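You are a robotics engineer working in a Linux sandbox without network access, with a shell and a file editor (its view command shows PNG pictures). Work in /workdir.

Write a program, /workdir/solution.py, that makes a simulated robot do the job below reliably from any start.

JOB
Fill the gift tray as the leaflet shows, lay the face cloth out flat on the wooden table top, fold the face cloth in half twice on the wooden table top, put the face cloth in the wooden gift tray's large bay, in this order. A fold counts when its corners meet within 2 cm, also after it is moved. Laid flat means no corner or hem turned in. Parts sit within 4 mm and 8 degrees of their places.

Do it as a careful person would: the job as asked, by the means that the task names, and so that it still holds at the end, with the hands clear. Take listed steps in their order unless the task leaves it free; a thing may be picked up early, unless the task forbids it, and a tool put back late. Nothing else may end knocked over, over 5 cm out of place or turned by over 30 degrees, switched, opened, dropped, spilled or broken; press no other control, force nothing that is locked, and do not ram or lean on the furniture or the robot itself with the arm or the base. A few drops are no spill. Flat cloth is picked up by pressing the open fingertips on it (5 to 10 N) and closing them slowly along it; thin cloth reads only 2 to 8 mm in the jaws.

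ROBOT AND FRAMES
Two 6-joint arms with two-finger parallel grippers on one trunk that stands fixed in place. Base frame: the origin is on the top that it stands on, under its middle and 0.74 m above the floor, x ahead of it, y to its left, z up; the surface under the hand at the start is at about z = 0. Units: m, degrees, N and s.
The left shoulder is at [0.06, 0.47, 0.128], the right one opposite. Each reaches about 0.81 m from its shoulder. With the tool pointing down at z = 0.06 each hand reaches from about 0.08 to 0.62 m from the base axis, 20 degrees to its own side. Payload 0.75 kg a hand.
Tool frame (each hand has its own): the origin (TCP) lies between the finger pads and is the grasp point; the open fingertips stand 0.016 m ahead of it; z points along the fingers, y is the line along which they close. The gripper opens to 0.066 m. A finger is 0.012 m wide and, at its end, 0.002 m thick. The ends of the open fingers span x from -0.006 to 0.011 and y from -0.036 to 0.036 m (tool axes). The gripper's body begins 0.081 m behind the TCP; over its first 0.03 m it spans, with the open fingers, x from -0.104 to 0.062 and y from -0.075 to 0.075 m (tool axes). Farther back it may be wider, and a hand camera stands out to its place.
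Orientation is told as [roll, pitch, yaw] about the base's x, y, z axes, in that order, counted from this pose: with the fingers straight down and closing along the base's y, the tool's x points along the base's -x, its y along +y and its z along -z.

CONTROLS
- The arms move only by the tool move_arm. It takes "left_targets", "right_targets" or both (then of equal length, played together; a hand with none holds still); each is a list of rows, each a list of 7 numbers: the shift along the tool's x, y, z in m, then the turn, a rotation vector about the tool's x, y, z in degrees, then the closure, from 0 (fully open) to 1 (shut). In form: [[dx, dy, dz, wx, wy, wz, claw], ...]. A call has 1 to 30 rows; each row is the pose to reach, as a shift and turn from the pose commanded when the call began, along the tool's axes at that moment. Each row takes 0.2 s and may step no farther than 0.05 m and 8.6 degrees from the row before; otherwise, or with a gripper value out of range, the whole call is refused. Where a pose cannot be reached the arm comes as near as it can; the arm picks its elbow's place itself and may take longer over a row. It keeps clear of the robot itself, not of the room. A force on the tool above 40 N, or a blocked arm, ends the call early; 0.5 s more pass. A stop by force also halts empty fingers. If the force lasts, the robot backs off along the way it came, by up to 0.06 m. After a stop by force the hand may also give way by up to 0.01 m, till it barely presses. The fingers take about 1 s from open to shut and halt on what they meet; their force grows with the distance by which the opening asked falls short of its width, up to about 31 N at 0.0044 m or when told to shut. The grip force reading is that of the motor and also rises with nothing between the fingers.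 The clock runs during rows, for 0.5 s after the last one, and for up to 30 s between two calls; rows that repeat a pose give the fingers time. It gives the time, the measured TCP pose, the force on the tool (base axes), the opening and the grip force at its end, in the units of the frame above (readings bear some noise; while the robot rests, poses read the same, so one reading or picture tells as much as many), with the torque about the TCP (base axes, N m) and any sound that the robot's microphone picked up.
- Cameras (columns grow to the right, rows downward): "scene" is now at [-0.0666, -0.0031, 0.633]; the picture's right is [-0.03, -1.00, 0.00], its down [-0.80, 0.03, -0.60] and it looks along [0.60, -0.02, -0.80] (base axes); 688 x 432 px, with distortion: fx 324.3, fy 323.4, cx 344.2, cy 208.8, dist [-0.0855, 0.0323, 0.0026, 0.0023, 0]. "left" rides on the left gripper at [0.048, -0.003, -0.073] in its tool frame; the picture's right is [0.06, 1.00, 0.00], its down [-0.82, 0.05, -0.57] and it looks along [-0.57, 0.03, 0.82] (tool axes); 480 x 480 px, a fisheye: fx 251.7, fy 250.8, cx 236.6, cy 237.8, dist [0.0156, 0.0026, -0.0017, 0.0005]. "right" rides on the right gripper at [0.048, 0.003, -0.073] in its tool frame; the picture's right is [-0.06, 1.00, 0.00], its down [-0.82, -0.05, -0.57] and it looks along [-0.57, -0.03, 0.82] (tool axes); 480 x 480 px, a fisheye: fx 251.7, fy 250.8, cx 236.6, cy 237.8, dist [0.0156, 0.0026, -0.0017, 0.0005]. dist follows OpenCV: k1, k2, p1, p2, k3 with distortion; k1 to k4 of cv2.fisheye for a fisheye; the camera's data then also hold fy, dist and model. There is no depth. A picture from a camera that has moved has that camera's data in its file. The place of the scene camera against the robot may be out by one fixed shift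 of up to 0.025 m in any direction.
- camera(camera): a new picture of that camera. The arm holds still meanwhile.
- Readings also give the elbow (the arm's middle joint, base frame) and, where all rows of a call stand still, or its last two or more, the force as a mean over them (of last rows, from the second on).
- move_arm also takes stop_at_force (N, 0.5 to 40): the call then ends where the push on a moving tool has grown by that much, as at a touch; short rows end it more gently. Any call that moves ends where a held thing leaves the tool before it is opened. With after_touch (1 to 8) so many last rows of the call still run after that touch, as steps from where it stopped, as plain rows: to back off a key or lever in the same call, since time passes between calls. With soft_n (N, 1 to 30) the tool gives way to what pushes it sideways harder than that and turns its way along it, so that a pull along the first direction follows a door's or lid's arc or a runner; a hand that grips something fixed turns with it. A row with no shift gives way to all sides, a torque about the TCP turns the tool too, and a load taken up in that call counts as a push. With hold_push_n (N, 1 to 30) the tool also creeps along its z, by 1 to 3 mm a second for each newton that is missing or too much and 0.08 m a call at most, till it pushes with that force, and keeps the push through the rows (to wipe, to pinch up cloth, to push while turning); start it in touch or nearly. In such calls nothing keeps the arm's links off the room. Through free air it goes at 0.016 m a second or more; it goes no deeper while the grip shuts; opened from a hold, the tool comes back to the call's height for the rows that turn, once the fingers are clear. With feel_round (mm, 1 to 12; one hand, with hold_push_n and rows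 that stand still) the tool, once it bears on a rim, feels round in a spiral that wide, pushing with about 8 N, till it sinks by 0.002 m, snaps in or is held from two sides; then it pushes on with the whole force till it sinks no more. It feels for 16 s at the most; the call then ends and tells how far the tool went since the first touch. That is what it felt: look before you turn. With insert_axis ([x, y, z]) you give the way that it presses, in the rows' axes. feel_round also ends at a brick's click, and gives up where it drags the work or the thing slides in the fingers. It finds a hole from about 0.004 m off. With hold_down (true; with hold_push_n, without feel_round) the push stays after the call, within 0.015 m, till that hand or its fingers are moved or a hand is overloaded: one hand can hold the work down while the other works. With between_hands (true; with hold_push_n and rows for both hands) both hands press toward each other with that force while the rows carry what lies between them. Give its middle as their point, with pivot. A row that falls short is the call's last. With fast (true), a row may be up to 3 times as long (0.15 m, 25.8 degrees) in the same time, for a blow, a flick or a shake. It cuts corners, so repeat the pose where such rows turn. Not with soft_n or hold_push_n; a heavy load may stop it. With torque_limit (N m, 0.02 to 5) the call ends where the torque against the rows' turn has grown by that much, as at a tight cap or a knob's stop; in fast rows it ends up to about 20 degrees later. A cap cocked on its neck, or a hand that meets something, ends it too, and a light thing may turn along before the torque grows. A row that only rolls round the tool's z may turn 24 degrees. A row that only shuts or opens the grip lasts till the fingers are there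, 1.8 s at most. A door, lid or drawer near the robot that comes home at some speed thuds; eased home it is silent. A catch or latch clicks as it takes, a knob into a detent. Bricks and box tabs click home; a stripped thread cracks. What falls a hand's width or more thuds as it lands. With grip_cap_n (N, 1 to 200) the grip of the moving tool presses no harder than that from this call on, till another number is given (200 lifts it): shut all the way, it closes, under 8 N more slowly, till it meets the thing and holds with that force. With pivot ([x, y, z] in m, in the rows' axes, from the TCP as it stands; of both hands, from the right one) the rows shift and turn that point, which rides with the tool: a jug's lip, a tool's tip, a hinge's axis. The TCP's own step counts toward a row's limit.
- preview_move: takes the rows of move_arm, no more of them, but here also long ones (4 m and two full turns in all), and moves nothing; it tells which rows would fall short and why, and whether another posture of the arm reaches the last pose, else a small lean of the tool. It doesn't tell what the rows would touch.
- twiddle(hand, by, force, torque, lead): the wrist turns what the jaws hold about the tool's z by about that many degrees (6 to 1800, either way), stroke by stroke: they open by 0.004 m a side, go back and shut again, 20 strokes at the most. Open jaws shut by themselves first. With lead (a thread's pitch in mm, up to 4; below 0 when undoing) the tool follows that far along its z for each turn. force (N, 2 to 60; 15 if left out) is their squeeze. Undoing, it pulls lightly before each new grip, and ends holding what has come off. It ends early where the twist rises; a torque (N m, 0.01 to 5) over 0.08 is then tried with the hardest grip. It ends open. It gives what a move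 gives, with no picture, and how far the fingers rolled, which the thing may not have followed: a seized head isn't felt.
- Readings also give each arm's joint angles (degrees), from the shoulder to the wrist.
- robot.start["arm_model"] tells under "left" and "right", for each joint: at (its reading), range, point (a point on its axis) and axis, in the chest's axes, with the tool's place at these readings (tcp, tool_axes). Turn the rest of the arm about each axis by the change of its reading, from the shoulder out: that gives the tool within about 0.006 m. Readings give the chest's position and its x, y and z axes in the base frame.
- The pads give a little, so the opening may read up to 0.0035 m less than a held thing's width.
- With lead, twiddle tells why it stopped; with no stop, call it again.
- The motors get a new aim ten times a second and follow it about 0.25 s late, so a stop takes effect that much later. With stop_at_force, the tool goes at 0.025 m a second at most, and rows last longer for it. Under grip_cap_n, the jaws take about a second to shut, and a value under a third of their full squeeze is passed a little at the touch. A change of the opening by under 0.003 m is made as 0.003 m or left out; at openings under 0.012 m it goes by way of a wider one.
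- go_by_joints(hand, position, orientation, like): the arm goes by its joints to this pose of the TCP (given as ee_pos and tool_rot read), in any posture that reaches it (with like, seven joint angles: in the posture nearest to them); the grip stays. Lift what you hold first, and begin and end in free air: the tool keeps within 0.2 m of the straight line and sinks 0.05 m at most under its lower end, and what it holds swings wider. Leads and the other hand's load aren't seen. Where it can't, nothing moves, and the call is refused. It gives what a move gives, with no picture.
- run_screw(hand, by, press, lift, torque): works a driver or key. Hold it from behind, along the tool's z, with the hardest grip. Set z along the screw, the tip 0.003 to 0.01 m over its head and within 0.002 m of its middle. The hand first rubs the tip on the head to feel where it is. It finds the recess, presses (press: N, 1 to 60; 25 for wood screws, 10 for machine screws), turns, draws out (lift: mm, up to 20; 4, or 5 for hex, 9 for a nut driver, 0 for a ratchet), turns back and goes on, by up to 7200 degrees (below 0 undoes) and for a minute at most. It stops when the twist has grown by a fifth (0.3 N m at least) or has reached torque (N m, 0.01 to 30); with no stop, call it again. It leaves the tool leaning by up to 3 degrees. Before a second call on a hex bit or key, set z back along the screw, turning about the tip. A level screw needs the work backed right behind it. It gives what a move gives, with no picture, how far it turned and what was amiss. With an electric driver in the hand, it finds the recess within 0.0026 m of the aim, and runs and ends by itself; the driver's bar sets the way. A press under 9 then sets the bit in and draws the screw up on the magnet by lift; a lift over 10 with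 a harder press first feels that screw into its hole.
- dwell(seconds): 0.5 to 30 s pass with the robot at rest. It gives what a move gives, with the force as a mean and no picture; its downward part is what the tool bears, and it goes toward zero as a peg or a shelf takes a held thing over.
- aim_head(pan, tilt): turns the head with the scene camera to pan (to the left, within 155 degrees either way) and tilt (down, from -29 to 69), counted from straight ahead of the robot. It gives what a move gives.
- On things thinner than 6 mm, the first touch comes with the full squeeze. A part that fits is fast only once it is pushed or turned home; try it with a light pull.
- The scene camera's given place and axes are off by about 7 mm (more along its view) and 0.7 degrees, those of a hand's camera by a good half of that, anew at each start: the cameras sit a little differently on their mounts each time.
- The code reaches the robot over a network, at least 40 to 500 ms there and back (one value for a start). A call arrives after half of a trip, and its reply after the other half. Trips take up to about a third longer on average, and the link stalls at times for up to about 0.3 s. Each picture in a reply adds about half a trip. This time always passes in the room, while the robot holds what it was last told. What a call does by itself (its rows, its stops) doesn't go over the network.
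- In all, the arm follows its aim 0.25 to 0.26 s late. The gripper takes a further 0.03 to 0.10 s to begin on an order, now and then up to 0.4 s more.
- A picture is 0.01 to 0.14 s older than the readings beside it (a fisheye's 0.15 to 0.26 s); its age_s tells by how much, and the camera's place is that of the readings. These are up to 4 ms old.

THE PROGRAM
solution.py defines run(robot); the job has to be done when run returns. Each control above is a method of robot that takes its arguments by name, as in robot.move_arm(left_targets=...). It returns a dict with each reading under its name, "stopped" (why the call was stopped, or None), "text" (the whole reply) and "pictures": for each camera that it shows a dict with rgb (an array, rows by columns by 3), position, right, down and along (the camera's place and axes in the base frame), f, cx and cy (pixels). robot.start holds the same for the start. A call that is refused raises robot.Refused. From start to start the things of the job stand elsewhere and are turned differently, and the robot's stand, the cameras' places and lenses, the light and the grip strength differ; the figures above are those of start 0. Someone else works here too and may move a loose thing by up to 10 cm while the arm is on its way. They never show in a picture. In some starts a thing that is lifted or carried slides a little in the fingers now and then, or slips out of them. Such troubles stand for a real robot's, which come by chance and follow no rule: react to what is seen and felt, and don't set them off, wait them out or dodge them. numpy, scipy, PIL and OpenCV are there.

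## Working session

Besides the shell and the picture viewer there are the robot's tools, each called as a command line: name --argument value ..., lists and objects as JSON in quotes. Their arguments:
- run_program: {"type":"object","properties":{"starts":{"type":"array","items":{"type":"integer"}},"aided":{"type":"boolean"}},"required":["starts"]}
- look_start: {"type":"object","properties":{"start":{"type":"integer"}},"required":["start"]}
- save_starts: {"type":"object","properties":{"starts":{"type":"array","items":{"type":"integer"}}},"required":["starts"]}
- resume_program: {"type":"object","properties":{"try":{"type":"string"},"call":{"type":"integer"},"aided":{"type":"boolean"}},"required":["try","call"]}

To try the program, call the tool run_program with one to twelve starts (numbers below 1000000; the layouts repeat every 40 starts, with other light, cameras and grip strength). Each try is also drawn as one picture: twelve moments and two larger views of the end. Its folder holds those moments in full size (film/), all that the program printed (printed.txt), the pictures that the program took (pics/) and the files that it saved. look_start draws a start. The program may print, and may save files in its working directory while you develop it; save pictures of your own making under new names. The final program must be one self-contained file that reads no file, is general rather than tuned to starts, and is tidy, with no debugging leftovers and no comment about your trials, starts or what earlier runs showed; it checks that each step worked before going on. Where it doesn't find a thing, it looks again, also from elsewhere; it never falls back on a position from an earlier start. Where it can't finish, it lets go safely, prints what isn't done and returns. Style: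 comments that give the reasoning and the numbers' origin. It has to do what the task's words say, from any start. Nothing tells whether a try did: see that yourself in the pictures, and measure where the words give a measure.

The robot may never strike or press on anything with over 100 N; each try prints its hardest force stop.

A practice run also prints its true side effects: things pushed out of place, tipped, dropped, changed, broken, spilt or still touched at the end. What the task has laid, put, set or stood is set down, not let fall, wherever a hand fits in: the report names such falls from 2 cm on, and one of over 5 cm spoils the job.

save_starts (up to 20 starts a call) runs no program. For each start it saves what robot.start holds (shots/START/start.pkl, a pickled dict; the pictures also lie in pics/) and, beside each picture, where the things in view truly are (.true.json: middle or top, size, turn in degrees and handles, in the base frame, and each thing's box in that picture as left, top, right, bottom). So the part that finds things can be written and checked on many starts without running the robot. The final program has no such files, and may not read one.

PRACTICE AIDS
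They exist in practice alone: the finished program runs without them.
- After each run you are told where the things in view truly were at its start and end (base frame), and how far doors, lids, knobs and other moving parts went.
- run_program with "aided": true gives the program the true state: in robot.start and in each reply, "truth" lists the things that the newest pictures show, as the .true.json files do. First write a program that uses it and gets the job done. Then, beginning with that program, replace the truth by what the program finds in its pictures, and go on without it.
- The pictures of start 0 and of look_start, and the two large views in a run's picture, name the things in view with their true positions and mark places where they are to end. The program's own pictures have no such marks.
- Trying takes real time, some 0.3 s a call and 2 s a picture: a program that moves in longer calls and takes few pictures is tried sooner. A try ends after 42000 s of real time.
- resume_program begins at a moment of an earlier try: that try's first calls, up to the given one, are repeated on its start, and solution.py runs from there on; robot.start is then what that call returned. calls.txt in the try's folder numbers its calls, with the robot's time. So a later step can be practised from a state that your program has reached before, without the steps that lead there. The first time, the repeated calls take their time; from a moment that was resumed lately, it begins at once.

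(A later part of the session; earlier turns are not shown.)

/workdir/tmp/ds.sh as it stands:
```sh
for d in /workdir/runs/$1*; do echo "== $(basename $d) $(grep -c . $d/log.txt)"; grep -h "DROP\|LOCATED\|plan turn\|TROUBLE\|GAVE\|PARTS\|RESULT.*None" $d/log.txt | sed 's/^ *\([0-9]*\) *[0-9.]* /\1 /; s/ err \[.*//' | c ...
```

run_program --starts '[53,56,59,60,62,65,68,69,73,74,75,79]' --aided true

```text
start 53: the program ran to its end; ended at 344 s after 241 calls; force stops 0; side effects: none; picture: runs/091_start53/film.png
truly, at the start (base frame, m): wooden gift tray middle [0.31, 0.454, 0.018], turned -90.0 degrees; slatted soap dish middle [0.486, 0.535, 0.024], turned -90.0 degrees; blossom bath soap middle [0.486, 0.445, 0.021], turned -90.0 degrees; hand balm tin middle [0.375, 0.233, 0.017], turned 13.0 degrees; face cloth middle [0.367, -0.361, 0.007], its own corners [[0.35, -0.41, 0.008], [0.504, -0.519, 0.024], [0.285, -0.326, 0.008], [0.266, -0.187, 0.003]], 62% lying open; wooden table top top [0.346, 0.12, 0.0], turned -90.0 degrees; wooden gift tray's large bay top [0.31, 0.501, 0.006], turned -90.0 degrees; gift board middle [0.486, 0.45, 0.004], turned -90.0 degrees
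truly, at the end (base frame, m): wooden gift tray middle [0.314, 0.453, 0.018], turned -89.0 degrees; slatted soap dish middle [0.351, 0.354, 0.022], turned -89.0 degrees; blossom bath soap middle [0.35, 0.354, 0.045], turned -89.0 degrees; hand balm tin middle [0.259, 0.352, 0.023], turned 28.0 degrees; face cloth middle [0.313, 0.495, 0.019], its own corners [[0.252, 0.565, 0.03], [0.244, 0.574, 0.024], [0.245, 0.573, 0.016], [0.244, 0.563, 0.009]], 27% lying open; wooden table top top [0.346, 0.12, 0.0], turned -90.0 degrees; wooden gift tray's large bay top [0.314, 0.5, 0.006], turned -89.0 degrees; microwave door middle [0.346, -0.804, 0.311], turned to 0.0 degrees (shut 0.0, open 100.0); gift board middle [0.486, 0.45, 0.004], turned -90.0 degrees; bath gift leaflet middle [0.636, 0.55, 0.133], turned -90.0 degrees
truly, parts that move: microwave door turns from 0 (shut) to 100 (open) degrees: 0 at the start, 0 to 0 on the way, 0 at the end; top left sink unit drawer slides from 0 (shut) to 475 (open) mm: 0 at the start, 0 to 0 on the way, 0 at the end
The gift tray is filled, with the folded face cloth in its large bay.

start 56: the program ran to its end; ended at 319 s after 241 calls; force stops 0; side effects: none; picture: runs/091_start56/film.png
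truly, at the start (base frame, m): wooden gift tray middle [0.316, 0.44, 0.018], turned -90.0 degrees; slatted soap dish middle [0.486, 0.535, 0.024], turned -90.0 degrees; blossom bath soap middle [0.486, 0.445, 0.021], turned -90.0 degrees; hand balm tin middle [0.48, 0.326, 0.025], turned -63.0 degrees; face cloth middle [0.385, -0.354, 0.007], its own corners [[0.389, -0.405, 0.008], [0.574, -0.442, 0.024], [0.296, -0.355, 0.008], [0.222, -0.236, 0.003]], 62% lying open; wooden table top top [0.346, 0.12, 0.0], turned -90.0 degrees; wooden gift tray's large bay top [0.316, 0.487, 0.006], turned -90.0 degrees; gift board middle [0.486, 0.45, 0.004], turned -90.0 degrees; bath gift leaflet middle [0.636, 0.55, 0.133], turned -90.0 degrees
truly, at the end (base frame, m): wooden gift tray middle [0.316, 0.44, 0.018], turned -90.0 degrees; slatted soap dish middle [0.352, 0.34, 0.022], turned -90.0 degrees; blossom bath soap middle [0.352, 0.34, 0.045], turned -90.0 degrees; hand balm tin middle [0.26, 0.339, 0.023], turned -60.0 degrees; face cloth middle [0.314, 0.479, 0.019], its own corners [[0.244, 0.549, 0.031], [0.241, 0.554, 0.021], [0.245, 0.551, 0.015], [0.243, 0.543, 0.009]], 27% lying open; wooden table top top [0.346, 0.12, 0.0], turned -90.0 degrees; wooden gift tray's large bay top [0.316, 0.487, 0.006], turned -90.0 degrees; microwave door middle [0.346, -0.804, 0.311], turned to 0.0 degrees (shut 0.0, open 100.0); gift board middle [0.486, 0.45, 0.004], turned -90.0 degrees; bath gift leaflet middle [0.636, 0.55, 0.133], turned -90.0 degrees
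truly, parts that move: microwave door turns from 0 (shut) to 100 (open) degrees: 0 at the start, 0 to 0 on the way, 0 at the end; top left sink unit drawer slides from 0 (shut) to 475 (open) mm: 0 at the start, 0 to 0 on the way, 0 at the end
The gift tray is filled, with the folded face cloth in its large bay.

start 59: the program ran to its end; ended at 591 s after 281 calls; force stops 0; side effects: none; picture: runs/091_start59/film.png
truly, at the start (base frame, m): wooden gift tray middle [0.311, 0.435, 0.018], turned -89.0 degrees; slatted soap dish middle [0.486, 0.535, 0.024], turned -90.0 degrees; blossom bath soap middle [0.486, 0.445, 0.021], turned -90.0 degrees; hand balm tin middle [0.513, 0.295, 0.021], turned 107.0 degrees; face cloth middle [0.455, -0.367, 0.007], its own corners [[0.45, -0.419, 0.008], [0.626, -0.489, 0.024], [0.368, -0.353, 0.008], [0.316, -0.222, 0.003]], 61% lying open; wooden table top top [0.346, 0.12, 0.0], turned -90.0 degrees; wooden gift tray's large bay top [0.31, 0.482, 0.006], turned -89.0 degrees; gift board middle [0.486, 0.45, 0.004], turned -90.0 degrees
truly, at the end (base frame, m): wooden gift tray middle [0.31, 0.435, 0.018], turned -89.0 degrees; slatted soap dish middle [0.348, 0.337, 0.022], turned -89.0 degrees; blossom bath soap middle [0.348, 0.337, 0.045], turned -89.0 degrees; hand balm tin middle [0.49, 0.331, 0.025], turned 111.0 degrees; face cloth middle [0.455, -0.367, 0.007], its own corners [[0.45, -0.419, 0.008], [0.626, -0.489, 0.024], [0.368, -0.353, 0.008], [0.316, -0.222, 0.003]], 61% lying open; wooden table top top [0.346, 0.12, 0.0], turned -90.0 degrees; wooden gift tray's large bay top [0.309, 0.482, 0.006], turned -89.0 degrees; microwave door middle [0.346, -0.804, 0.311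], turned to 0.0 degrees (shut 0.0, open 100.0); gift board middle [0.486, 0.45, 0.004], turned -90.0 degrees; bath gift leaflet middle [0.64, 0.555, 0.133], turned -90.0 degrees
truly, parts that move: microwave door turns from 0 (shut) to 100 (open) degrees: 0 at the start, 0 to 0 on the way, 0 at the end; top left sink unit drawer slides from 0 (shut) to 475 (open) mm: 0 at the start, 0 to 0 on the way, 0 at the end
Trying again, since the tin was not found
Trying again, since the tin was not found
Trying again, since the tin was not found
Trying again, since the tin was not found
Trying again, since the tin was not found
Trying again, since the tin was not found
Trying again, since the tin was not found
Trying again, since the tin was not found
Trying again, since the tin was not found
Trying again, since the tin was not found
Trying again, since the tin was not found
Trying again, since the tin was not found
Trying again, since the tin was not found
Not done: fill the gift tray; spread the face cloth, fold it twice and put it in the large bay.  Reason: not in its place: the tin.

start 60: the program ran to its end; ended at 401 s after 288 calls; force stops 0; side effects: none; picture: runs/091_start60/film.png
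truly, at the start (base frame, m): wooden gift tray middle [0.312, 0.409, 0.018], turned -90.0 degrees; slatted soap dish middle [0.486, 0.535, 0.024], turned -90.0 degrees; blossom bath soap middle [0.486, 0.445, 0.021], turned -90.0 degrees; hand balm tin middle [0.447, 0.666, 0.017], turned 26.0 degrees; face cloth middle [0.452, -0.368, 0.007], its own corners [[0.453, -0.42, 0.008], [0.637, -0.467, 0.024], [0.363, -0.366, 0.008], [0.295, -0.243, 0.003]], 62% lying open; wooden table top top [0.346, 0.12, 0.0], turned -90.0 degrees; wooden gift tray's large bay top [0.312, 0.456, 0.006], turned -90.0 degrees; gift board middle [0.486, 0.45, 0.004], turned -90.0 degrees
truly, at the end (base frame, m): wooden gift tray middle [0.316, 0.41, 0.018], turned -90.0 degrees; slatted soap dish middle [0.352, 0.31, 0.022], turned -90.0 degrees; blossom bath soap middle [0.352, 0.311, 0.045], turned -90.0 degrees; hand balm tin middle [0.259, 0.31, 0.023], turned 20.0 degrees; face cloth middle [0.314, 0.45, 0.019], its own corners [[0.257, 0.524, 0.03], [0.245, 0.533, 0.023], [0.246, 0.529, 0.015], [0.245, 0.516, 0.009]], 27% lying open; wooden table top top [0.346, 0.12, 0.0], turned -90.0 degrees; wooden gift tray's large bay top [0.316, 0.457, 0.006], turned -90.0 degrees; microwave door middle [0.346, -0.804, 0.311], turned to 0.0 degrees (shut 0.0, open 100.0); gift board middle [0.486, 0.45, 0.004], turned -90.0 degrees; bath gift leaflet middle [0.636, 0.55, 0.133], turned -90.0 degrees; top left sink unit drawer middle [0.375, -0.891, 0.047], slid to 0.0 (shut 0.0, open 0.475)
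truly, parts that move: microwave door turns from 0 (shut) to 100 (open) degrees: 0 at the start, 0 to 0 on the way, 0 at the end; microwave turntable turns from 0 (shut) to 90 (open) degrees: 0 at the start, 0 to 0 on the way, 0 at the end; top left sink unit drawer slides from 0 (shut) to 475 (open) mm: 0 at the start, 0 to 0 on the way, 0 at the end
The gift tray is filled, with the folded face cloth in its large bay.

start 62: the program ran to its end; ended at 444 s after 265 calls; force stops 0; side effects: none; picture: runs/091_start62/film.png
truly, at the start (base frame, m): wooden gift tray middle [0.316, 0.44, 0.018], turned -90.0 degrees; slatted soap dish middle [0.478, 0.541, 0.024], turned 87.0 degrees; blossom bath soap middle [0.486, 0.445, 0.021], turned -90.0 degrees; hand balm tin middle [0.469, 0.3, 0.022], turned -19.0 degrees; face cloth middle [0.453, -0.351, 0.007], its own corners [[0.456, -0.403, 0.008], [0.641, -0.443, 0.024], [0.364, -0.351, 0.008], [0.292, -0.231, 0.003]], 62% lying open; wooden table top top [0.346, 0.12, 0.0], turned -90.0 degrees; wooden gift tray's large bay top [0.316, 0.487, 0.006], turned -90.0 degrees; gift board middle [0.486, 0.45, 0.004], turned -90.0 degrees
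truly, at the end (base frame, m): wooden gift tray middle [0.315, 0.441, 0.018], turned -90.0 degrees; slatted soap dish middle [0.349, 0.341, 0.022], turned 90.0 degrees; blossom bath soap middle [0.349, 0.341, 0.045], turned -90.0 degrees; hand balm tin middle [0.259, 0.34, 0.023], turned -10.0 degrees; face cloth middle [0.316, 0.481, 0.019], its own corners [[0.25, 0.554, 0.03], [0.252, 0.561, 0.024], [0.254, 0.564, 0.016], [0.25, 0.552, 0.009]], 27% lying open; wooden table top top [0.346, 0.12, 0.0], turned -90.0 degrees; wooden gift tray's large bay top [0.315, 0.488, 0.006], turned -90.0 degrees; microwave door middle [0.346, -0.804, 0.311], turned to 0.0 degrees (shut 0.0, open 100.0); gift board middle [0.486, 0.45, 0.004], turned -90.0 degrees; bath gift leaflet middle [0.636, 0.55, 0.133], turned -90.0 degrees
truly, parts that move: microwave door turns from 0 (shut) to 100 (open) degrees: 0 at the start, 0 to 0 on the way, 0 at the end; top left sink unit drawer slides from 0 (shut) to 475 (open) mm: 0 at the start, 0 to 0 on the way, 0 at the end
The gift tray is filled, with the folded face cloth in its large bay.

start 65: the program ran to its end; ended at 407 s after 314 calls; force stops 0; side effects: none; picture: runs/091_start65/film.png
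truly, at the start (base frame, m): wooden gift tray middle [0.316, 0.39, 0.018], turned -90.0 degrees; slatted soap dish middle [0.486, 0.485, 0.024], turned -90.0 degrees; blossom bath soap middle [0.486, 0.395, 0.021], turned -90.0 degrees; hand balm tin middle [0.486, 0.31, 0.025], turned -90.0 degrees; face cloth middle [0.46, -0.435, 0.007], its own corners [[0.451, -0.487, 0.008], [0.621, -0.57, 0.024], [0.374, -0.414, 0.008], [0.333, -0.28, 0.003]], 62% lying open; wooden table top top [0.346, 0.07, 0.0], turned -90.0 degrees; wooden gift tray's large bay top [0.316, 0.437, 0.006], turned -90.0 degrees; gift board middle [0.486, 0.4, 0.004], turned -90.0 degrees; bath gift leaflet middle [0.639, 0.486, 0.133], turned -91.0 degrees
truly, at the end (base frame, m): wooden gift tray middle [0.318, 0.391, 0.018], turned -90.0 degrees; slatted soap dish middle [0.353, 0.292, 0.022], turned -90.0 degrees; blossom bath soap middle [0.352, 0.292, 0.045], turned -90.0 degrees; hand balm tin middle [0.261, 0.291, 0.023], turned -81.0 degrees; face cloth middle [0.321, 0.434, 0.019], its own corners [[0.255, 0.507, 0.031], [0.259, 0.518, 0.021], [0.256, 0.512, 0.016], [0.251, 0.502, 0.009]], 27% lying open; wooden table top top [0.346, 0.07, 0.0], turned -90.0 degrees; wooden gift tray's large bay top [0.318, 0.438, 0.006], turned -90.0 degrees; microwave door middle [0.346, -0.854, 0.311], turned to 0.0 degrees (shut 0.0, open 100.0); gift board middle [0.486, 0.4, 0.004], turned -90.0 degrees; bath gift leaflet middle [0.639, 0.486, 0.133], turned -91.0 degrees
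truly, parts that move: microwave door turns from 0 (shut) to 100 (open) degrees: 0 at the start, 0 to 0 on the way, 0 at the end
The gift tray is filled, with the folded face cloth in its large bay.

start 68: the program ran to its end; ended at 393 s after 275 calls; force stops 0; side effects: none; picture: runs/091_start68/film.png
truly, at the start (base frame, m): wooden gift tray middle [0.316, 0.44, 0.018], turned -90.0 degrees; slatted soap dish middle [0.486, 0.535, 0.024], turned -90.0 degrees; blossom bath soap middle [0.486, 0.445, 0.021], turned -90.0 degrees; hand balm tin middle [0.486, 0.36, 0.025], turned -90.0 degrees; face cloth middle [0.427, -0.33, 0.007], its own corners [[0.411, -0.379, 0.008], [0.569, -0.484, 0.024], [0.345, -0.298, 0.008], [0.321, -0.159, 0.003]], 62% lying open; wooden table top top [0.346, 0.12, 0.0], turned -90.0 degrees; wooden gift tray's large bay top [0.316, 0.487, 0.006], turned -90.0 degrees; microwave door middle [0.346, -0.804, 0.311], turned to 0.0 degrees (shut 0.0, open 100.0); gift board middle [0.486, 0.45, 0.004], turned -90.0 degrees; top left sink unit drawer middle [0.375, -0.891, 0.047], slid to 0.0 (shut 0.0, open 0.475)
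truly, at the end (base frame, m): wooden gift tray middle [0.314, 0.441, 0.018], turned -90.0 degrees; slatted soap dish middle [0.349, 0.341, 0.022], turned -90.0 degrees; blossom bath soap middle [0.348, 0.34, 0.045], turned -90.0 degrees; hand balm tin middle [0.257, 0.341, 0.023], turned -83.0 degrees; face cloth middle [0.304, 0.48, 0.019], its own corners [[0.252, 0.553, 0.03], [0.241, 0.564, 0.024], [0.239, 0.563, 0.016], [0.238, 0.556, 0.009]], 27% lying open; wooden table top top [0.346, 0.12, 0.0], turned -90.0 degrees; wooden gift tray's large bay top [0.314, 0.488, 0.006], turned -90.0 degrees; microwave door middle [0.346, -0.804, 0.311], turned to 0.0 degrees (shut 0.0, open 100.0); gift board middle [0.486, 0.45, 0.004], turned -90.0 degrees; bath gift leaflet middle [0.636, 0.55, 0.133], turned -90.0 degrees; top left sink unit drawer middle [0.375, -0.891, 0.047], slid to 0.0 (shut 0.0, open 0.475)
truly, parts that move: microwave door turns from 0 (shut) to 100 (open) degrees: 0 at the start, 0 to 0 on the way, 0 at the end; top left sink unit drawer slides from 0 (shut) to 475 (open) mm: 0 at the start, 0 to 0 on the way, 0 at the end
The gift tray is filled, with the folded face cloth in its large bay.

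start 69: the program ran to its end; ended at 460 s after 305 calls; force stops 0; side effects: none; picture: runs/091_start69/film.png
truly, at the start (base frame, m): wooden gift tray middle [0.316, 0.44, 0.018], turned -90.0 degrees; slatted soap dish middle [0.486, 0.535, 0.024], turned -90.0 degrees; blossom bath soap middle [0.486, 0.445, 0.021], turned -90.0 degrees; hand balm tin middle [0.49, 0.328, 0.025], turned -98.0 degrees; face cloth middle [0.423, -0.361, 0.007], its own corners [[0.422, -0.413, 0.008], [0.603, -0.468, 0.024], [0.334, -0.355, 0.008], [0.272, -0.229, 0.003]], 62% lying open; wooden table top top [0.346, 0.12, 0.0], turned -90.0 degrees; wooden gift tray's large bay top [0.316, 0.487, 0.006], turned -90.0 degrees; gift board middle [0.486, 0.45, 0.004], turned -90.0 degrees; bath gift leaflet middle [0.636, 0.55, 0.133], turned -90.0 degrees
truly, at the end (base frame, m): wooden gift tray middle [0.319, 0.441, 0.018], turned -90.0 degrees; slatted soap dish middle [0.355, 0.342, 0.022], turned -90.0 degrees; blossom bath soap middle [0.355, 0.342, 0.045], turned -90.0 degrees; hand balm tin middle [0.263, 0.34, 0.023], turned -96.0 degrees; face cloth middle [0.314, 0.491, 0.022], its own corners [[0.26, 0.57, 0.03], [0.269, 0.576, 0.019], [0.262, 0.573, 0.015], [0.256, 0.565, 0.009]], 24% lying open; wooden table top top [0.346, 0.12, 0.0], turned -90.0 degrees; wooden gift tray's large bay top [0.319, 0.487, 0.006], turned -90.0 degrees; microwave door middle [0.346, -0.804, 0.311], turned to 0.0 degrees (shut 0.0, open 100.0); gift board middle [0.486, 0.45, 0.004], turned -90.0 degrees; bath gift leaflet middle [0.636, 0.55, 0.133], turned -90.0 degrees
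truly, parts that move: microwave door turns from 0 (shut) to 100 (open) degrees: 0 at the start, 0 to 0 on the way, 0 at the end; top left sink unit drawer slides from 0 (shut) to 475 (open) mm: 0 at the start, 0 to 0 on the way, 0 at the end
The gift tray is filled, with the folded face cloth in its large bay.

start 73: the program ran to its end; ended at 692 s after 386 calls; force stops 0; side effects: none; picture: runs/091_start73/film.png
truly, at the start (base frame, m): wooden gift tray middle [0.316, 0.34, 0.018], turned -90.0 degrees; slatted soap dish middle [0.486, 0.435, 0.024], turned -90.0 degrees; blossom bath soap middle [0.476, 0.332, 0.021], turned 104.0 degrees; hand balm tin middle [0.468, 0.232, 0.025], turned -146.0 degrees; face cloth middle [0.409, -0.477, 0.007], its own corners [[0.414, -0.529, 0.008], [0.6, -0.563, 0.024], [0.32, -0.48, 0.008], [0.244, -0.362, 0.003]], 62% lying open; wooden table top top [0.346, 0.02, 0.0], turned -90.0 degrees; wooden gift tray's large bay top [0.316, 0.387, 0.006], turned -90.0 degrees; gift board middle [0.486, 0.35, 0.004], turned -90.0 degrees
truly, at the end (base frame, m): wooden gift tray middle [0.317, 0.311, 0.018], turned -92.0 degrees; slatted soap dish middle [0.35, 0.21, 0.022], turned -92.0 degrees; blossom bath soap middle [0.35, 0.21, 0.045], turned 88.0 degrees; hand balm tin middle [0.257, 0.212, 0.023], turned -133.0 degrees; face cloth middle [0.313, 0.348, 0.019], its own corners [[0.249, 0.42, 0.03], [0.246, 0.426, 0.023], [0.246, 0.425, 0.016], [0.246, 0.421, 0.009]], 26% lying open; wooden table top top [0.346, 0.02, 0.0], turned -90.0 degrees; wooden gift tray's large bay top [0.319, 0.358, 0.006], turned -92.0 degrees; bath gift leaflet middle [0.636, 0.45, 0.133], turned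 -90.0 degrees; gift board middle [0.486, 0.35, 0.004], turned -90.0 degrees; microwave door middle [0.346, -0.904, 0.311], turned to 0.0 degrees (shut 0.0, open 100.0)
truly, parts that move: microwave door turns from 0 (shut) to 100 (open) degrees: 0 at the start, 0 to 0 on the way, 0 at the end
The gift tray is filled, with the folded face cloth in its large bay.

start 74: the program ran to its end; ended at 431 s after 269 calls; force stops 0; side effects: none; picture: runs/091_start74/film.png
truly, at the start (base frame, m): wooden gift tray middle [0.316, 0.44, 0.018], turned -90.0 degrees; slatted soap dish middle [0.486, 0.535, 0.024], turned -90.0 degrees; blossom bath soap middle [0.486, 0.445, 0.021], turned -90.0 degrees; hand balm tin middle [0.486, 0.36, 0.025], turned -90.0 degrees; face cloth middle [0.389, -0.367, 0.007], its own corners [[0.374, -0.417, 0.008], [0.534, -0.518, 0.024], [0.305, -0.337, 0.008], [0.279, -0.199, 0.003]], 62% lying open; wooden table top top [0.346, 0.12, 0.0], turned -90.0 degrees; wooden gift tray's large bay top [0.316, 0.487, 0.006], turned -90.0 degrees
truly, at the end (base frame, m): wooden gift tray middle [0.322, 0.44, 0.018], turned -89.0 degrees; slatted soap dish middle [0.36, 0.341, 0.022], turned -89.0 degrees; blossom bath soap middle [0.36, 0.342, 0.045], turned -89.0 degrees; hand balm tin middle [0.268, 0.339, 0.023], turned -82.0 degrees; face cloth middle [0.318, 0.48, 0.019], its own corners [[0.261, 0.552, 0.03], [0.259, 0.563, 0.022], [0.255, 0.563, 0.017], [0.25, 0.556, 0.009]], 27% lying open; wooden table top top [0.346, 0.12, 0.0], turned -90.0 degrees; wooden gift tray's large bay top [0.322, 0.487, 0.006], turned -89.0 degrees; microwave door middle [0.346, -0.804, 0.311], turned to 0.0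 degrees (shut 0.0, open 100.0); gift board middle [0.486, 0.45, 0.004], turned -90.0 degrees; bath gift leaflet middle [0.636, 0.55, 0.133], turned -90.0 degrees
truly, parts that move: microwave door turns from 0 (shut) to 100 (open) degrees: 0 at the start, 0 to 0 on the way, 0 at the end; top left sink unit drawer slides from 0 (shut) to 475 (open) mm: 0 at the start, 0 to 0 on the way, 0 at the end
The gift tray is filled, with the folded face cloth in its large bay.

start 75: the program ran to its end; ended at 539 s after 294 calls; force stops 0; side effects: none; picture: runs/091_start75/film.png
truly, at the start (base frame, m): wooden gift tray middle [0.311, 0.374, 0.018], turned 92.0 degrees; slatted soap dish middle [0.486, 0.535, 0.024], turned -90.0 degrees; blossom bath soap middle [0.486, 0.445, 0.021], turned -90.0 degrees; hand balm tin middle [0.475, 0.38, 0.025], turned 170.0 degrees; face cloth middle [0.414, -0.384, 0.007], its own corners [[0.399, -0.434, 0.008], [0.559, -0.535, 0.024], [0.33, -0.354, 0.008], [0.304, -0.216, 0.003]], 62% lying open; wooden table top top [0.346, 0.12, 0.0], turned -90.0 degrees; wooden gift tray's large bay top [0.313, 0.327, 0.006], turned 92.0 degrees; gift board middle [0.486, 0.45, 0.004], turned -90.0 degrees; bath gift leaflet middle [0.649, 0.556, 0.133], turned -89.0 degrees
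truly, at the end (base frame, m): wooden gift tray middle [0.31, 0.374, 0.018], turned 92.0 degrees; slatted soap dish middle [0.269, 0.472, 0.022], turned -88.0 degrees; blossom bath soap middle [0.269, 0.472, 0.045], turned 93.0 degrees; hand balm tin middle [0.362, 0.475, 0.023], turned 175.0 degrees; face cloth middle [0.311, 0.321, 0.019], its own corners [[0.256, 0.393, 0.03], [0.246, 0.404, 0.021], [0.245, 0.405, 0.015], [0.247, 0.387, 0.009]], 27% lying open; wooden table top top [0.346, 0.12, 0.0], turned -90.0 degrees; wooden gift tray's large bay top [0.312, 0.327, 0.006], turned 92.0 degrees; microwave door middle [0.346, -0.804, 0.311], turned to 0.0 degrees (shut 0.0, open 100.0); gift board middle [0.486, 0.45, 0.004], turned -90.0 degrees; bath gift leaflet middle [0.649, 0.556, 0.133], turned -89.0 degrees
truly, parts that move: microwave door turns from 0 (shut) to 100 (open) degrees: 0 at the start, 0 to 0 on the way, 0 at the end; top left sink unit drawer slides from 0 (shut) to 475 (open) mm: 0 at the start, 0 to 0 on the way, 0 at the end
The gift tray is filled, with the folded face cloth in its large bay.

start 79: the program ran to its end; ended at 365 s after 264 calls; force stops 0; side effects: none; picture: runs/091_start79/film.png
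truly, at the start (base frame, m): wooden gift tray middle [0.316, 0.44, 0.018], turned -90.0 degrees; slatted soap dish middle [0.486, 0.535, 0.024], turned -90.0 degrees; blossom bath soap middle [0.486, 0.445, 0.021], turned -90.0 degrees; hand balm tin middle [0.483, 0.328, 0.025], turned -71.0 degrees; face cloth middle [0.373, -0.393, 0.007], its own corners [[0.369, -0.445, 0.008], [0.546, -0.51, 0.024], [0.285, -0.381, 0.008], [0.23, -0.252, 0.003]], 61% lying open; wooden table top top [0.346, 0.12, 0.0], turned -90.0 degrees; wooden gift tray's large bay top [0.316, 0.487, 0.006], turned -90.0 degrees; gift board middle [0.486, 0.45, 0.004], turned -90.0 degrees; bath gift leaflet middle [0.648, 0.556, 0.133], turned -90.0 degrees
truly, at the end (base frame, m): wooden gift tray middle [0.322, 0.44, 0.018], turned -90.0 degrees; slatted soap dish middle [0.359, 0.341, 0.022], turned -90.0 degrees; blossom bath soap middle [0.359, 0.341, 0.045], turned -90.0 degrees; hand balm tin middle [0.266, 0.341, 0.023], turned -68.0 degrees; face cloth middle [0.317, 0.479, 0.019], its own corners [[0.248, 0.547, 0.032], [0.247, 0.556, 0.023], [0.242, 0.552, 0.016], [0.243, 0.542, 0.009]], 27% lying open; wooden table top top [0.346, 0.12, 0.0], turned -90.0 degrees; wooden gift tray's large bay top [0.322, 0.487, 0.006], turned -90.0 degrees; microwave door middle [0.346, -0.804, 0.311], turned to 0.0 degrees (shut 0.0, open 100.0); gift board middle [0.486, 0.45, 0.004], turned -90.0 degrees; bath gift leaflet middle [0.648, 0.556, 0.133], turned -90.0 degrees
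truly, parts that move: microwave door turns from 0 (shut) to 100 (open) degrees: 0 at the start, 0 to 0 on the way, 0 at the end; top left sink unit drawer slides from 0 (shut) to 475 (open) mm: 0 at the start, 0 to 0 on the way, 0 at the end
The gift tray is filled, with the folded face cloth in its large bay.
```

```bash
cd /workdir; python3 tmp/fs.py 091; sh tmp/ds.sh 091_ | grep -v "tin was not"; grep -n "tin\|locate" runs/091_start59/log.txt | head -30 | cut -c1-170
```

```text
091/53   F1 w(  5,  5) L( -1,  9) R( -3, 13) | F2 w(  8) c0(  1,  1) c1( -3, 12) c2( -3,  9) max 12 | ST w( 22) d0(  7,  1) d2(  4,  1) max 12 regrip slip [24.2 23.9] 
091/56   F1 w(  6,  6) L( -1, 10) R( -2, 10) | F2 w(  8) c0( -1,  6) c1( -4, 17) c2( -4, 10) max 17 | ST w( 16) d0(  2, -0) d2(  6, -2) max 11 regrip slip [25.9] 
091/59     the tin was not found  the tin was not found  the tin was not found  the tin was not foun
091/60   F1 w(  5,  7) L( -3,  9) R( -4, 12) | F2 w(  8) c0(  9,  3) c1(  2, 15) c2( -5,  9) max 15 | ST w( 23) d0(  3,  5) d2(  6,  4) max 17  
091/62   F1 w(  5,  7) L( -4,  7) R( -2, 12) | F2 w(  7) c0( -4, -1) c1( -5, 11) c2( -6,  8) max 12 | ST w( 20) d0(  4,  3) d2( 10,  4) max 13 regrip None [5.2 11.3] 
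091/65   F1 w(  5,  5) L(  2,  6) R(  3, 12) | F2 w(  9) c0( -1, -2) c1(  7, 12) c2( -3,  6) max 16 | ST w( 14) d0(  5,  7) d2(  8,  4) max 18 regrip None [12.6] regrip slip [25.5] 
091/68   F1 w(  5,  6) L( -2, 11) R( -6, 11) | F2 w( 11) c0(  6, -2) c1(  3, 12) c2( -5,  8) max 15 | ST w( 20) d0(  8, -1) d2(  6, -1) max 16 regrip None [12.2] 
091/69   F1 w(  5,  5) L(  3,  9) R(  1, 14) | F2 w(  7) c0(  5,  8) c1(  6, 12) c2( -1,  9) max 13 | ST w( 17) d0( -1, -3) d2(  7, -1) max 17  
091/73   F1 w(  5,  6) L(  0,  9) R( -4, 10) | F2 w(  9) c0(  2, -1) c1( -2, 12) c2( -3,  9) max 14 | ST w( 20) d0(  1,  0) d2(  3, -5) max  7  
091/74   F1 w(  5,  6) L(  1,  7) R( -0, 12) | F2 w( 11) c0(  6, -3) c1(  7, 11) c2( -2,  7) max 14 | ST w( 18) d0(  5, -1) d2(  7,  0) max 13 regrip None [13.5] 
091/75   F1 w(  5,  5) L( -1, 10) R( -1, 11) | F2 w( 12) c0(  3, -1) c1(  0, 14) c2( -5, 10) max 15 | ST w( 21) d0(  6,  7) d2(  3,  8) max 18 regrip None [14.3] 
091/79   F1 w(  5,  5) L( -1,  9) R( -6, 11) | F2 w(  8) c0(  6,  7) c1(  2, 18) c2( -4,  9) max 18 | ST w( 20) d0( -1, -2) d2(  3,  1) max 15  
f1L ( -1,  9)+-(  2,  1) f1R ( -2, 12)+-(  3,  1) e2 (  3,  1)+-(  4,  4) c1 (  1, 13)+-(  4,  2) st (  4,  1)+-(  3,  3) end ( 15, 14)+-(  2,  3)
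== 091_start53 295
241 PARTS  dish [-0.4 -1 22] y0 t0 soap [-0.4 -2 45] y0 t0 tin [0 -0.8 23] y-63 t0
== 091_start56 299
241 PARTS  dish [-0 -0.3 22] y0 t0 soap [-0 -0.3 45] y0 t0 tin [1 -0 23] y30 t0
== 091_start59 287
120 LOCATED tin 0.00 4 [343.3 338.9 9.8] tilt 173 /180
133 LOCATED tin 0.00 4 [343.3 338.9 9.8] tilt 173 /180
146 LOCATED tin 0.00 4 [343.3 338.9 9.8] tilt 173 /180
159 LOCATED tin 0.00 4 [343.3 338.9 9.8] tilt 173 /180
172 LOCATED tin 0.00 4 [343.3 338.9 9.8] tilt 173 /180
185 LOCATED tin 0.00 4 [343.3 338.9 9.8] tilt 173 /180
198 LOCATED tin 0.00 4 [343.3 338.9 9.8] tilt 173 /180
211 LOCATED tin 0.00 4 [343.3 338.9 9.8] tilt 173 /180
224 LOCATED tin 0.00 4 [343.3 338.9 9.8] tilt 173 /180
237 LOCATED tin 0.00 4 [343.3 338.9 9.8] tilt 173 /180
250 LOCATED tin 0.00 4 [343.3 338.9 9.8] tilt 173 /180
263 LOCATED tin 0.00 4 [343.3 338.9 9.8] tilt 173 /180
276 LOCATED tin 0.00 4 [343.3 338.9 9.8] tilt 173 /180
276 GAVE UP not in its place: the tin
281 PARTS  dish [-1.4 -0 22] y0 t0 soap [-1.4 -0 45] y0 t0 tin [7.1 234.2 25] y20 t180
== 091_start60 344
288 PARTS  dish [-0 -0.3 22] y0 t0 soap [-1 -0.3 45] y0 t0 tin [-0 -1 23] y-70 t0
== 091_start62 322
265 PARTS  dish [-0 -2.3 22] y0 t0 soap [-0 -2.3 45] y0 t0 tin [1 -0 23] y80 t0
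== 091_start65 382
314 PARTS  dish [-1 -1.3 22] y0 t0 soap [-1 -2.3 45] y0 t0 tin [0 -1 23] y9 t0
== 091_start68 334
275 PARTS  dish [-0 -1.3 22] y0 t0 soap [1 -2.3 45] y0 t0 tin [-0 -1 23] y7 t0
== 091_start69 364
106 LOCATED soap 0.81 4 [466.0 416.1 25.7] tilt 3 /0
305 PARTS  dish [-1 -0.3 22] y0 t0 soap [-1 -0.3 45] y0 t0 tin [1 -0 23] y-6 t0
== 091_start73 462
100 LOCATED soap dish 0.75 4 [351.8 238.5 29.0] tilt 21 /0
100 plan turn soap dish cost 1.86+0.17 tilt 21 tool tilt 19 w 0.0555 end lean -9 [ 0.26 -0.02]
121 LOCATED soap dish 0.77 4 [350.8 207.6 35.1] tilt 11 /12
386 PARTS  dish [-0.2 0.2 22] y0 t0 soap [-0.2 0.2 45] y0 t0 tin [1 -0.5 23] y-41 t0
== 091_start74 328
269 PARTS  dish [-0.4 -0 22] y0 t0 soap [-1.4 -0 45] y0 t0 tin [0 0.2 23] y7 t0
== 091_start75 351
89 LOCATED soap 0.67 4 [424.5 433.8 41.1] tilt 65 /65
89 plan turn soap cost 0.24+0.30 tilt 65 tool tilt 20 w 0.043 end lean 45 [0.26 0.03]
123 LOCATED soap 0.85 4 [261.7 29.2 15.9] tilt 3 /0
294 PARTS  dish [-0.6 1.3 22] y0 t0 soap [-0.6 1.3 45] y1 t0 tin [-0.9 0.5 23] y83 t0
== 091_start79 322
264 PARTS  dish [-1 0.7 22] y0 t0 soap [-1 0.7 45] y0 t0 tin [-1 -0 23] y22 t0
29: 38  66.6 find tin 0.79 [513.4 301.2 3.8]
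83: 93 147.4    see tin 0.93 106 [-0.8 -0.1 0.2](2.0 -1.5 0.0) tilt 11.1
93:104 160.2    see tin 0.71 73 [-0.3 0.5 0.5](0.5 0.1 -0.0) tilt 11.7
97:107 168.2 RESULT tin None
103:111 173.4 find tin 0.00 None
104:111 173.4 locate tin [383.0 317.0] []
111:120 194.8 LOCATED tin 0.00 4 [343.3 338.9 9.8] tilt 173 /180 err [-145.9 4.9 -15.2]
112:120 194.8 TROUBLE the tin was not found
117:124 205.4 find tin 0.00 None
118:124 205.4 locate tin [383.0 317.0] []
125:133 227.1 LOCATED tin 0.00 4 [343.3 338.9 9.8] tilt 173 /180 err [-145.9 4.8 -15.2]
126:133 227.1 TROUBLE the tin was not found
131:137 237.6 find tin 0.00 None
132:137 237.6 locate tin [383.0 317.0] []
139:146 259.1 LOCATED tin 0.00 4 [343.3 338.9 9.8] tilt 173 /180 err [-145.9 4.9 -15.2]
140:146 259.1 TROUBLE the tin was not found
145:150 269.7 find tin 0.00 None
146:150 269.7 locate tin [383.0 317.0] []
153:159 291.3 LOCATED tin 0.00 4 [343.3 338.9 9.8] tilt 173 /180 err [-145.9 4.9 -15.2]
154:159 291.3 TROUBLE the tin was not found
159:163 301.9 find tin 0.00 None
160:163 301.9 locate tin [383.0 317.0] []
167:172 323.4 LOCATED tin 0.00 4 [343.3 338.9 9.8] tilt 173 /180 err [-145.9 4.9 -15.2]
168:172 323.4 TROUBLE the tin was not found
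173:176 333.9 find tin 0.00 None
174:176 333.9 locate tin [383.0 317.0] []
181:185 355.5 LOCATED tin 0.00 4 [343.3 338.9 9.8] tilt 173 /180 err [-145.9 4.9 -15.2]
182:185 355.5 TROUBLE the tin was not found
187:189 365.8 find tin 0.00 None
188:189 365.8 locate tin [383.0 317.0] []
```

```bash
cd /workdir; cat tmp/pp.py; sed -n 90,110p runs/091_start59/log.txt | cut -c1-150; tail -32 runs/091_start69/log.txt | cut -c1-200; python3 tmp/pp.py 3 432 091_start59:111,114,117,120 >/dev/null
```

```text
import sys,glob,cv2,numpy as np,os
sys.path.insert(0,'/workdir/src')
from prog import *
# pp.py cols H run:call[,call] ... : raw pictures by call number
cols,H=int(sys.argv[1]),int(sys.argv[2]); ims=[]
for spec in sys.argv[3:]:
    run,calls=spec.split(':'); R=records(run+'/../'+run if False else run) if False else None
    f=open('/workdir/runs/%s/rec.pkl'%run,'rb'); R=[]
    while True:
        try: R.append(pickle.load(f))
        except EOFError: break
    for c in calls.split(','):
        c=int(c); c=min((i for i in range(1,len(R)) if R[i][0]=='camera'),key=lambda i:abs(i-c))
        (name,p),=[(n,p) for n,p in R[c][2]['pictures'].items() if n==R[c][1]['camera']]
        im=np.asarray(p['rgb'],np.uint8)[:,:,::-1].copy(); v=View(p)
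        if name=='scene':
            m=cv2.morphologyEx(balance(v).mask(is_purple),cv2.MORPH_OPEN,np.ones((3,3))); ys,xs=np.nonzero(m); x,y=int(np.median(xs)),int(np.median(ys)); r=110
            im=cv2.copyMakeBorder(im,r,r,r,r,0)[y:y+2*r,x:x+2*r]
        else: im=cv2.rotate(im,cv2.ROTATE_180)[::-1,::-1].copy()
        im=cv2.resize(im,(H,H),interpolation=cv2.INTER_CUBIC); cv2.putText(im,'%s %d %s'%(run[-7:].split('t')[-1],c,name),(4,16),0,.55,(0,255,255),2); ims.append(im)
while len(ims)%cols: ims.append(np.zeros_like(ims[0]))
cv2.imwrite('/workdir/tmp/m.png',np.vstack([np.hstack(ims[i:i+cols]) for i in range(0,len(ims),cols)]))
100 156.6    l 1 aim [511.3 289.2 65.1] err [-2.0 -0.6 -1.4](0.1 0.6 0.1) w 0.0576 
101 157.7    l 1 aim [511.3 289.2 65.1] err [0.3 -0.7 1.4](-0.1 -0.2 -0.1) w 0.0576 
102 158.8    l 1 aim [511.3 289.2 65.1] err [0.8 0.7 1.3](-0.1 -0.3 0.2) w 0.0576 
104 160.2    see tin 0.71 73 [-0.3 0.5 0.5](0.5 0.1 -0.0) tilt 11.7
105 163.0    l 5 aim [511.1 294.0 41.9] err [1.4 -1.0 6.1](-0.8 -0.6 0.1) w 0.0576 
107 168.2   STOP stopped in row 9 (left hand): the held thing left the tool; the commanded pose is now the measured one
107 168.2    l 15 aim [381.7 315.4 109.4] err [125.8 -21.2 0.7](6.0 0.4 -2.4) w 0.0214 slip
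107 168.2 RESULT tin None
108 171.1    l 9 aim [310.0 600.0 240.0] err [-1.4 1.4 1.7](-0.1 -0.4 -0.2) w 0.0000 
109 172.2    l rejoin aim [310.0 600.0 240.0] err [-1.7 2.0 1.5](0.5 0.1 0.5) w 0.0000 
110 173.4    l rejoin aim [310.0 600.0 240.0] err [-1.0 1.5 1.3](0.6 0.0 0.2) w 0.0000 
111 173.4    seek tray 0.75 [0.8 0.1 -0.7](0.2 -0.0 0.0)
111 173.4 wall 0.792
111 173.4 find tin 0.00 None
111 173.4 locate tin [383.0 317.0] []
112 180.0    l 23 aim [425.7 359.1 125.0] err [0.1 -0.1 -1.3](0.4 0.3 0.1) w 0.0655 
115 186.7    l 19 aim [328.8 342.7 125.0] err [1.0 -0.8 0.9](-0.1 -0.4 -0.1) w 0.0655 
118 193.4    l 19 aim [377.4 257.2 125.0] err [0.2 0.6 -1.8](0.0 0.3 -0.1) w 0.0655 
120 194.8     print 0.044 facing 0.73 clear 0.00
120 194.8     print 0.062 facing 0.98 clear 0.00
120 194.8     print 0.069 facing 0.75 clear 0.00
283 418.8    l 3 aim [293.9 16.0 22.5] err [1.4 -1.6 7.1](-1.0 -0.6 -0.0) w 0.0660 
284 420.5 landed left [1.9 -1.8 9.7] [1.1, -1.4, 13.8]
285 424.9 pinched left w 0.0172 [282.8 14.4 9.7] 11.9
286 426.4    l rejoin aim [286.6 11.6 37.2] err [0.8 1.6 -1.0](0.4 -0.3 -0.0) w 0.0125 
287 429.1    l 10 aim [193.9 17.7 215.5] err [0.5 -0.5 -0.2](-0.1 -0.2 -0.5) w 0.0125 
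288 429.1    seek tray 0.52 [-0.1 0.2 0.2](-0.2 0.1 -0.1)
289 435.0    l 23 aim [205.7 584.6 215.5] err [-3.0 -2.7 0.9](0.5 -1.2 0.2) w 0.0125 
290 435.0    seek tray 0.70 [-0.0 -0.1 -0.1](-0.0 0.0 0.0)
291 436.5    l 1 aim [205.6 584.5 215.5] err [1.3 1.8 -0.7](0.3 -0.2 -0.0) w 0.0125 
291 436.5 REL hang [[-43, 25, 36], [-30, 24, 28], [-6, 14, 11]] [221.0 636.0 89.0] max 50 top 0.254 0.13
292 440.2    l 15 aim [281.1 469.8 105.5] err [0.5 -0.6 -0.9](-0.3 -0.1 0.2) w 0.0125 
293 442.8    l 9 aim [361.0 495.1 33.5] err [0.9 0.0 2.1](0.1 0.1 -0.2) w 0.0132 
293 442.8   bay [320.1 485.9] tips [358.0 498.1 20.1] w 0.0132
294 444.7    l 6 aim [369.0 495.1 35.5] err [1.0 -0.4 -0.2](-0.0 0.2 0.6) w 0.0660 
295 446.5    l 5 aim [369.0 495.1 95.5] err [2.0 0.4 -2.3](-0.1 0.2 -0.3) w 0.0660 
296 450.5    l 16 aim [328.1 485.9 220.0] err [0.2 0.9 4.4](0.2 -0.5 -0.2) w 0.0660 
298 451.7    tray 0.67 542 [0.3 -0.1 -0.3](0.3 -0.1 0.1)
298 451.7   see bay area 0.0190 c3[111.1 -155.1] c1[141.7 -41.3] c2[-0.8 1.8] c3[-26.0 -118.1] | true [[260, 570, 30], [269, 576, 19], [262, 573, 15], [256, 565, 9]] 0.24
298 451.7 REL stowed [[4, 5, 21], [13, 11, 10], [6, 8, 6]] [256.0 565.0 9.0] max 17 top 0.046 0.24
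298 451.7 CHECKPOINT stowed
298 451.7   rectangle [129.5 144.7 128.8 150.4] stray [3.0 4.9 2.6 1.9] [264.4 571.0] 75
298 451.7   rolled 0.03
299 453.9    l 4 aim [300.6 438.8 190.0] err [2.8 -0.3 8.6](-0.4 -1.0 0.2) w 0.0660 
301 455.1    tray 0.67 538 [0.1 -0.2 0.0](-0.0 -0.1 0.0)
301 455.1    see tin 0.96 186 [-0.6 -1.0 -0.4](-0.7 1.2 0.0) tilt 0.4
301 455.1 INSPECT tin [-0.7 -1.3 -0.5](-0.6 0.4 0.0)
301 455.1    see soap 0.90 46 [-0.6 0.5 -1.1](1.3 -0.4 0.7) tilt 1.4
301 455.1 INSPECT soap [0.3 0.5 -0.7](0.9 -0.6 0.8)
303 459.0    l 6 aim [310.0 600.0 240.0] err [-1.0 1.9 -1.9](0.1 0.5 0.2) w 0.0660 
304 460.0    l rejoin aim [310.0 600.0 240.0] err [0.8 -1.7 2.5](0.1 -0.4 -0.4) w 0.0660 
305 460.0 REL end [[4, 5, 21], [13, 11, 10], [6, 8, 6]] [256.0 565.0 9.0] max 17 top 0.046 0.24
305 460.0 PARTS  dish [-1 -0.3 22] y0 t0 soap [-1 -0.3 45] y0 t0 tin [1 -0 23] y-6 t0
```

View /workdir/tmp/m.png

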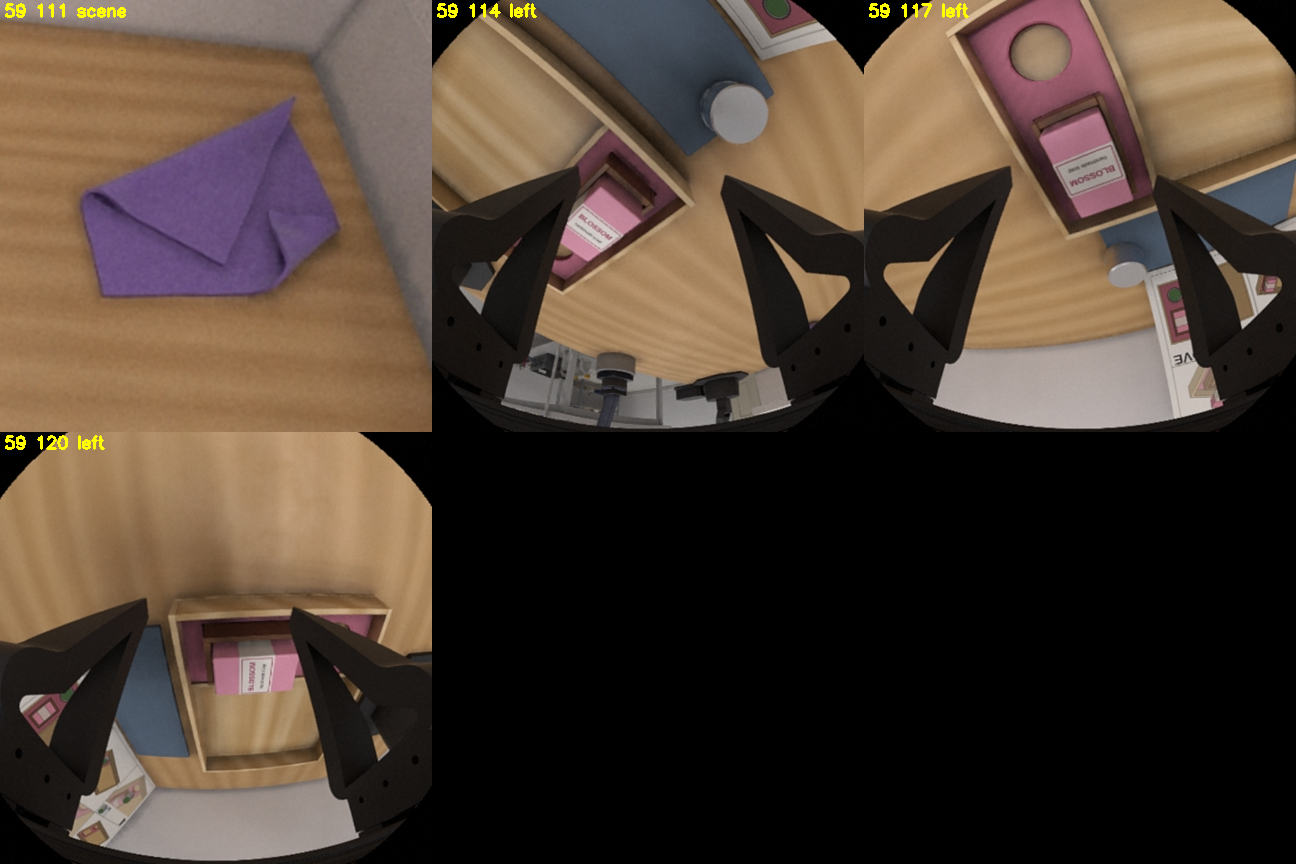

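```bash
cd /workdir; python3 tmp/pp.py 3 432 091_start69:298,301,305 091_start79:257,260,264 >/dev/null
```

```text
(no output)
```

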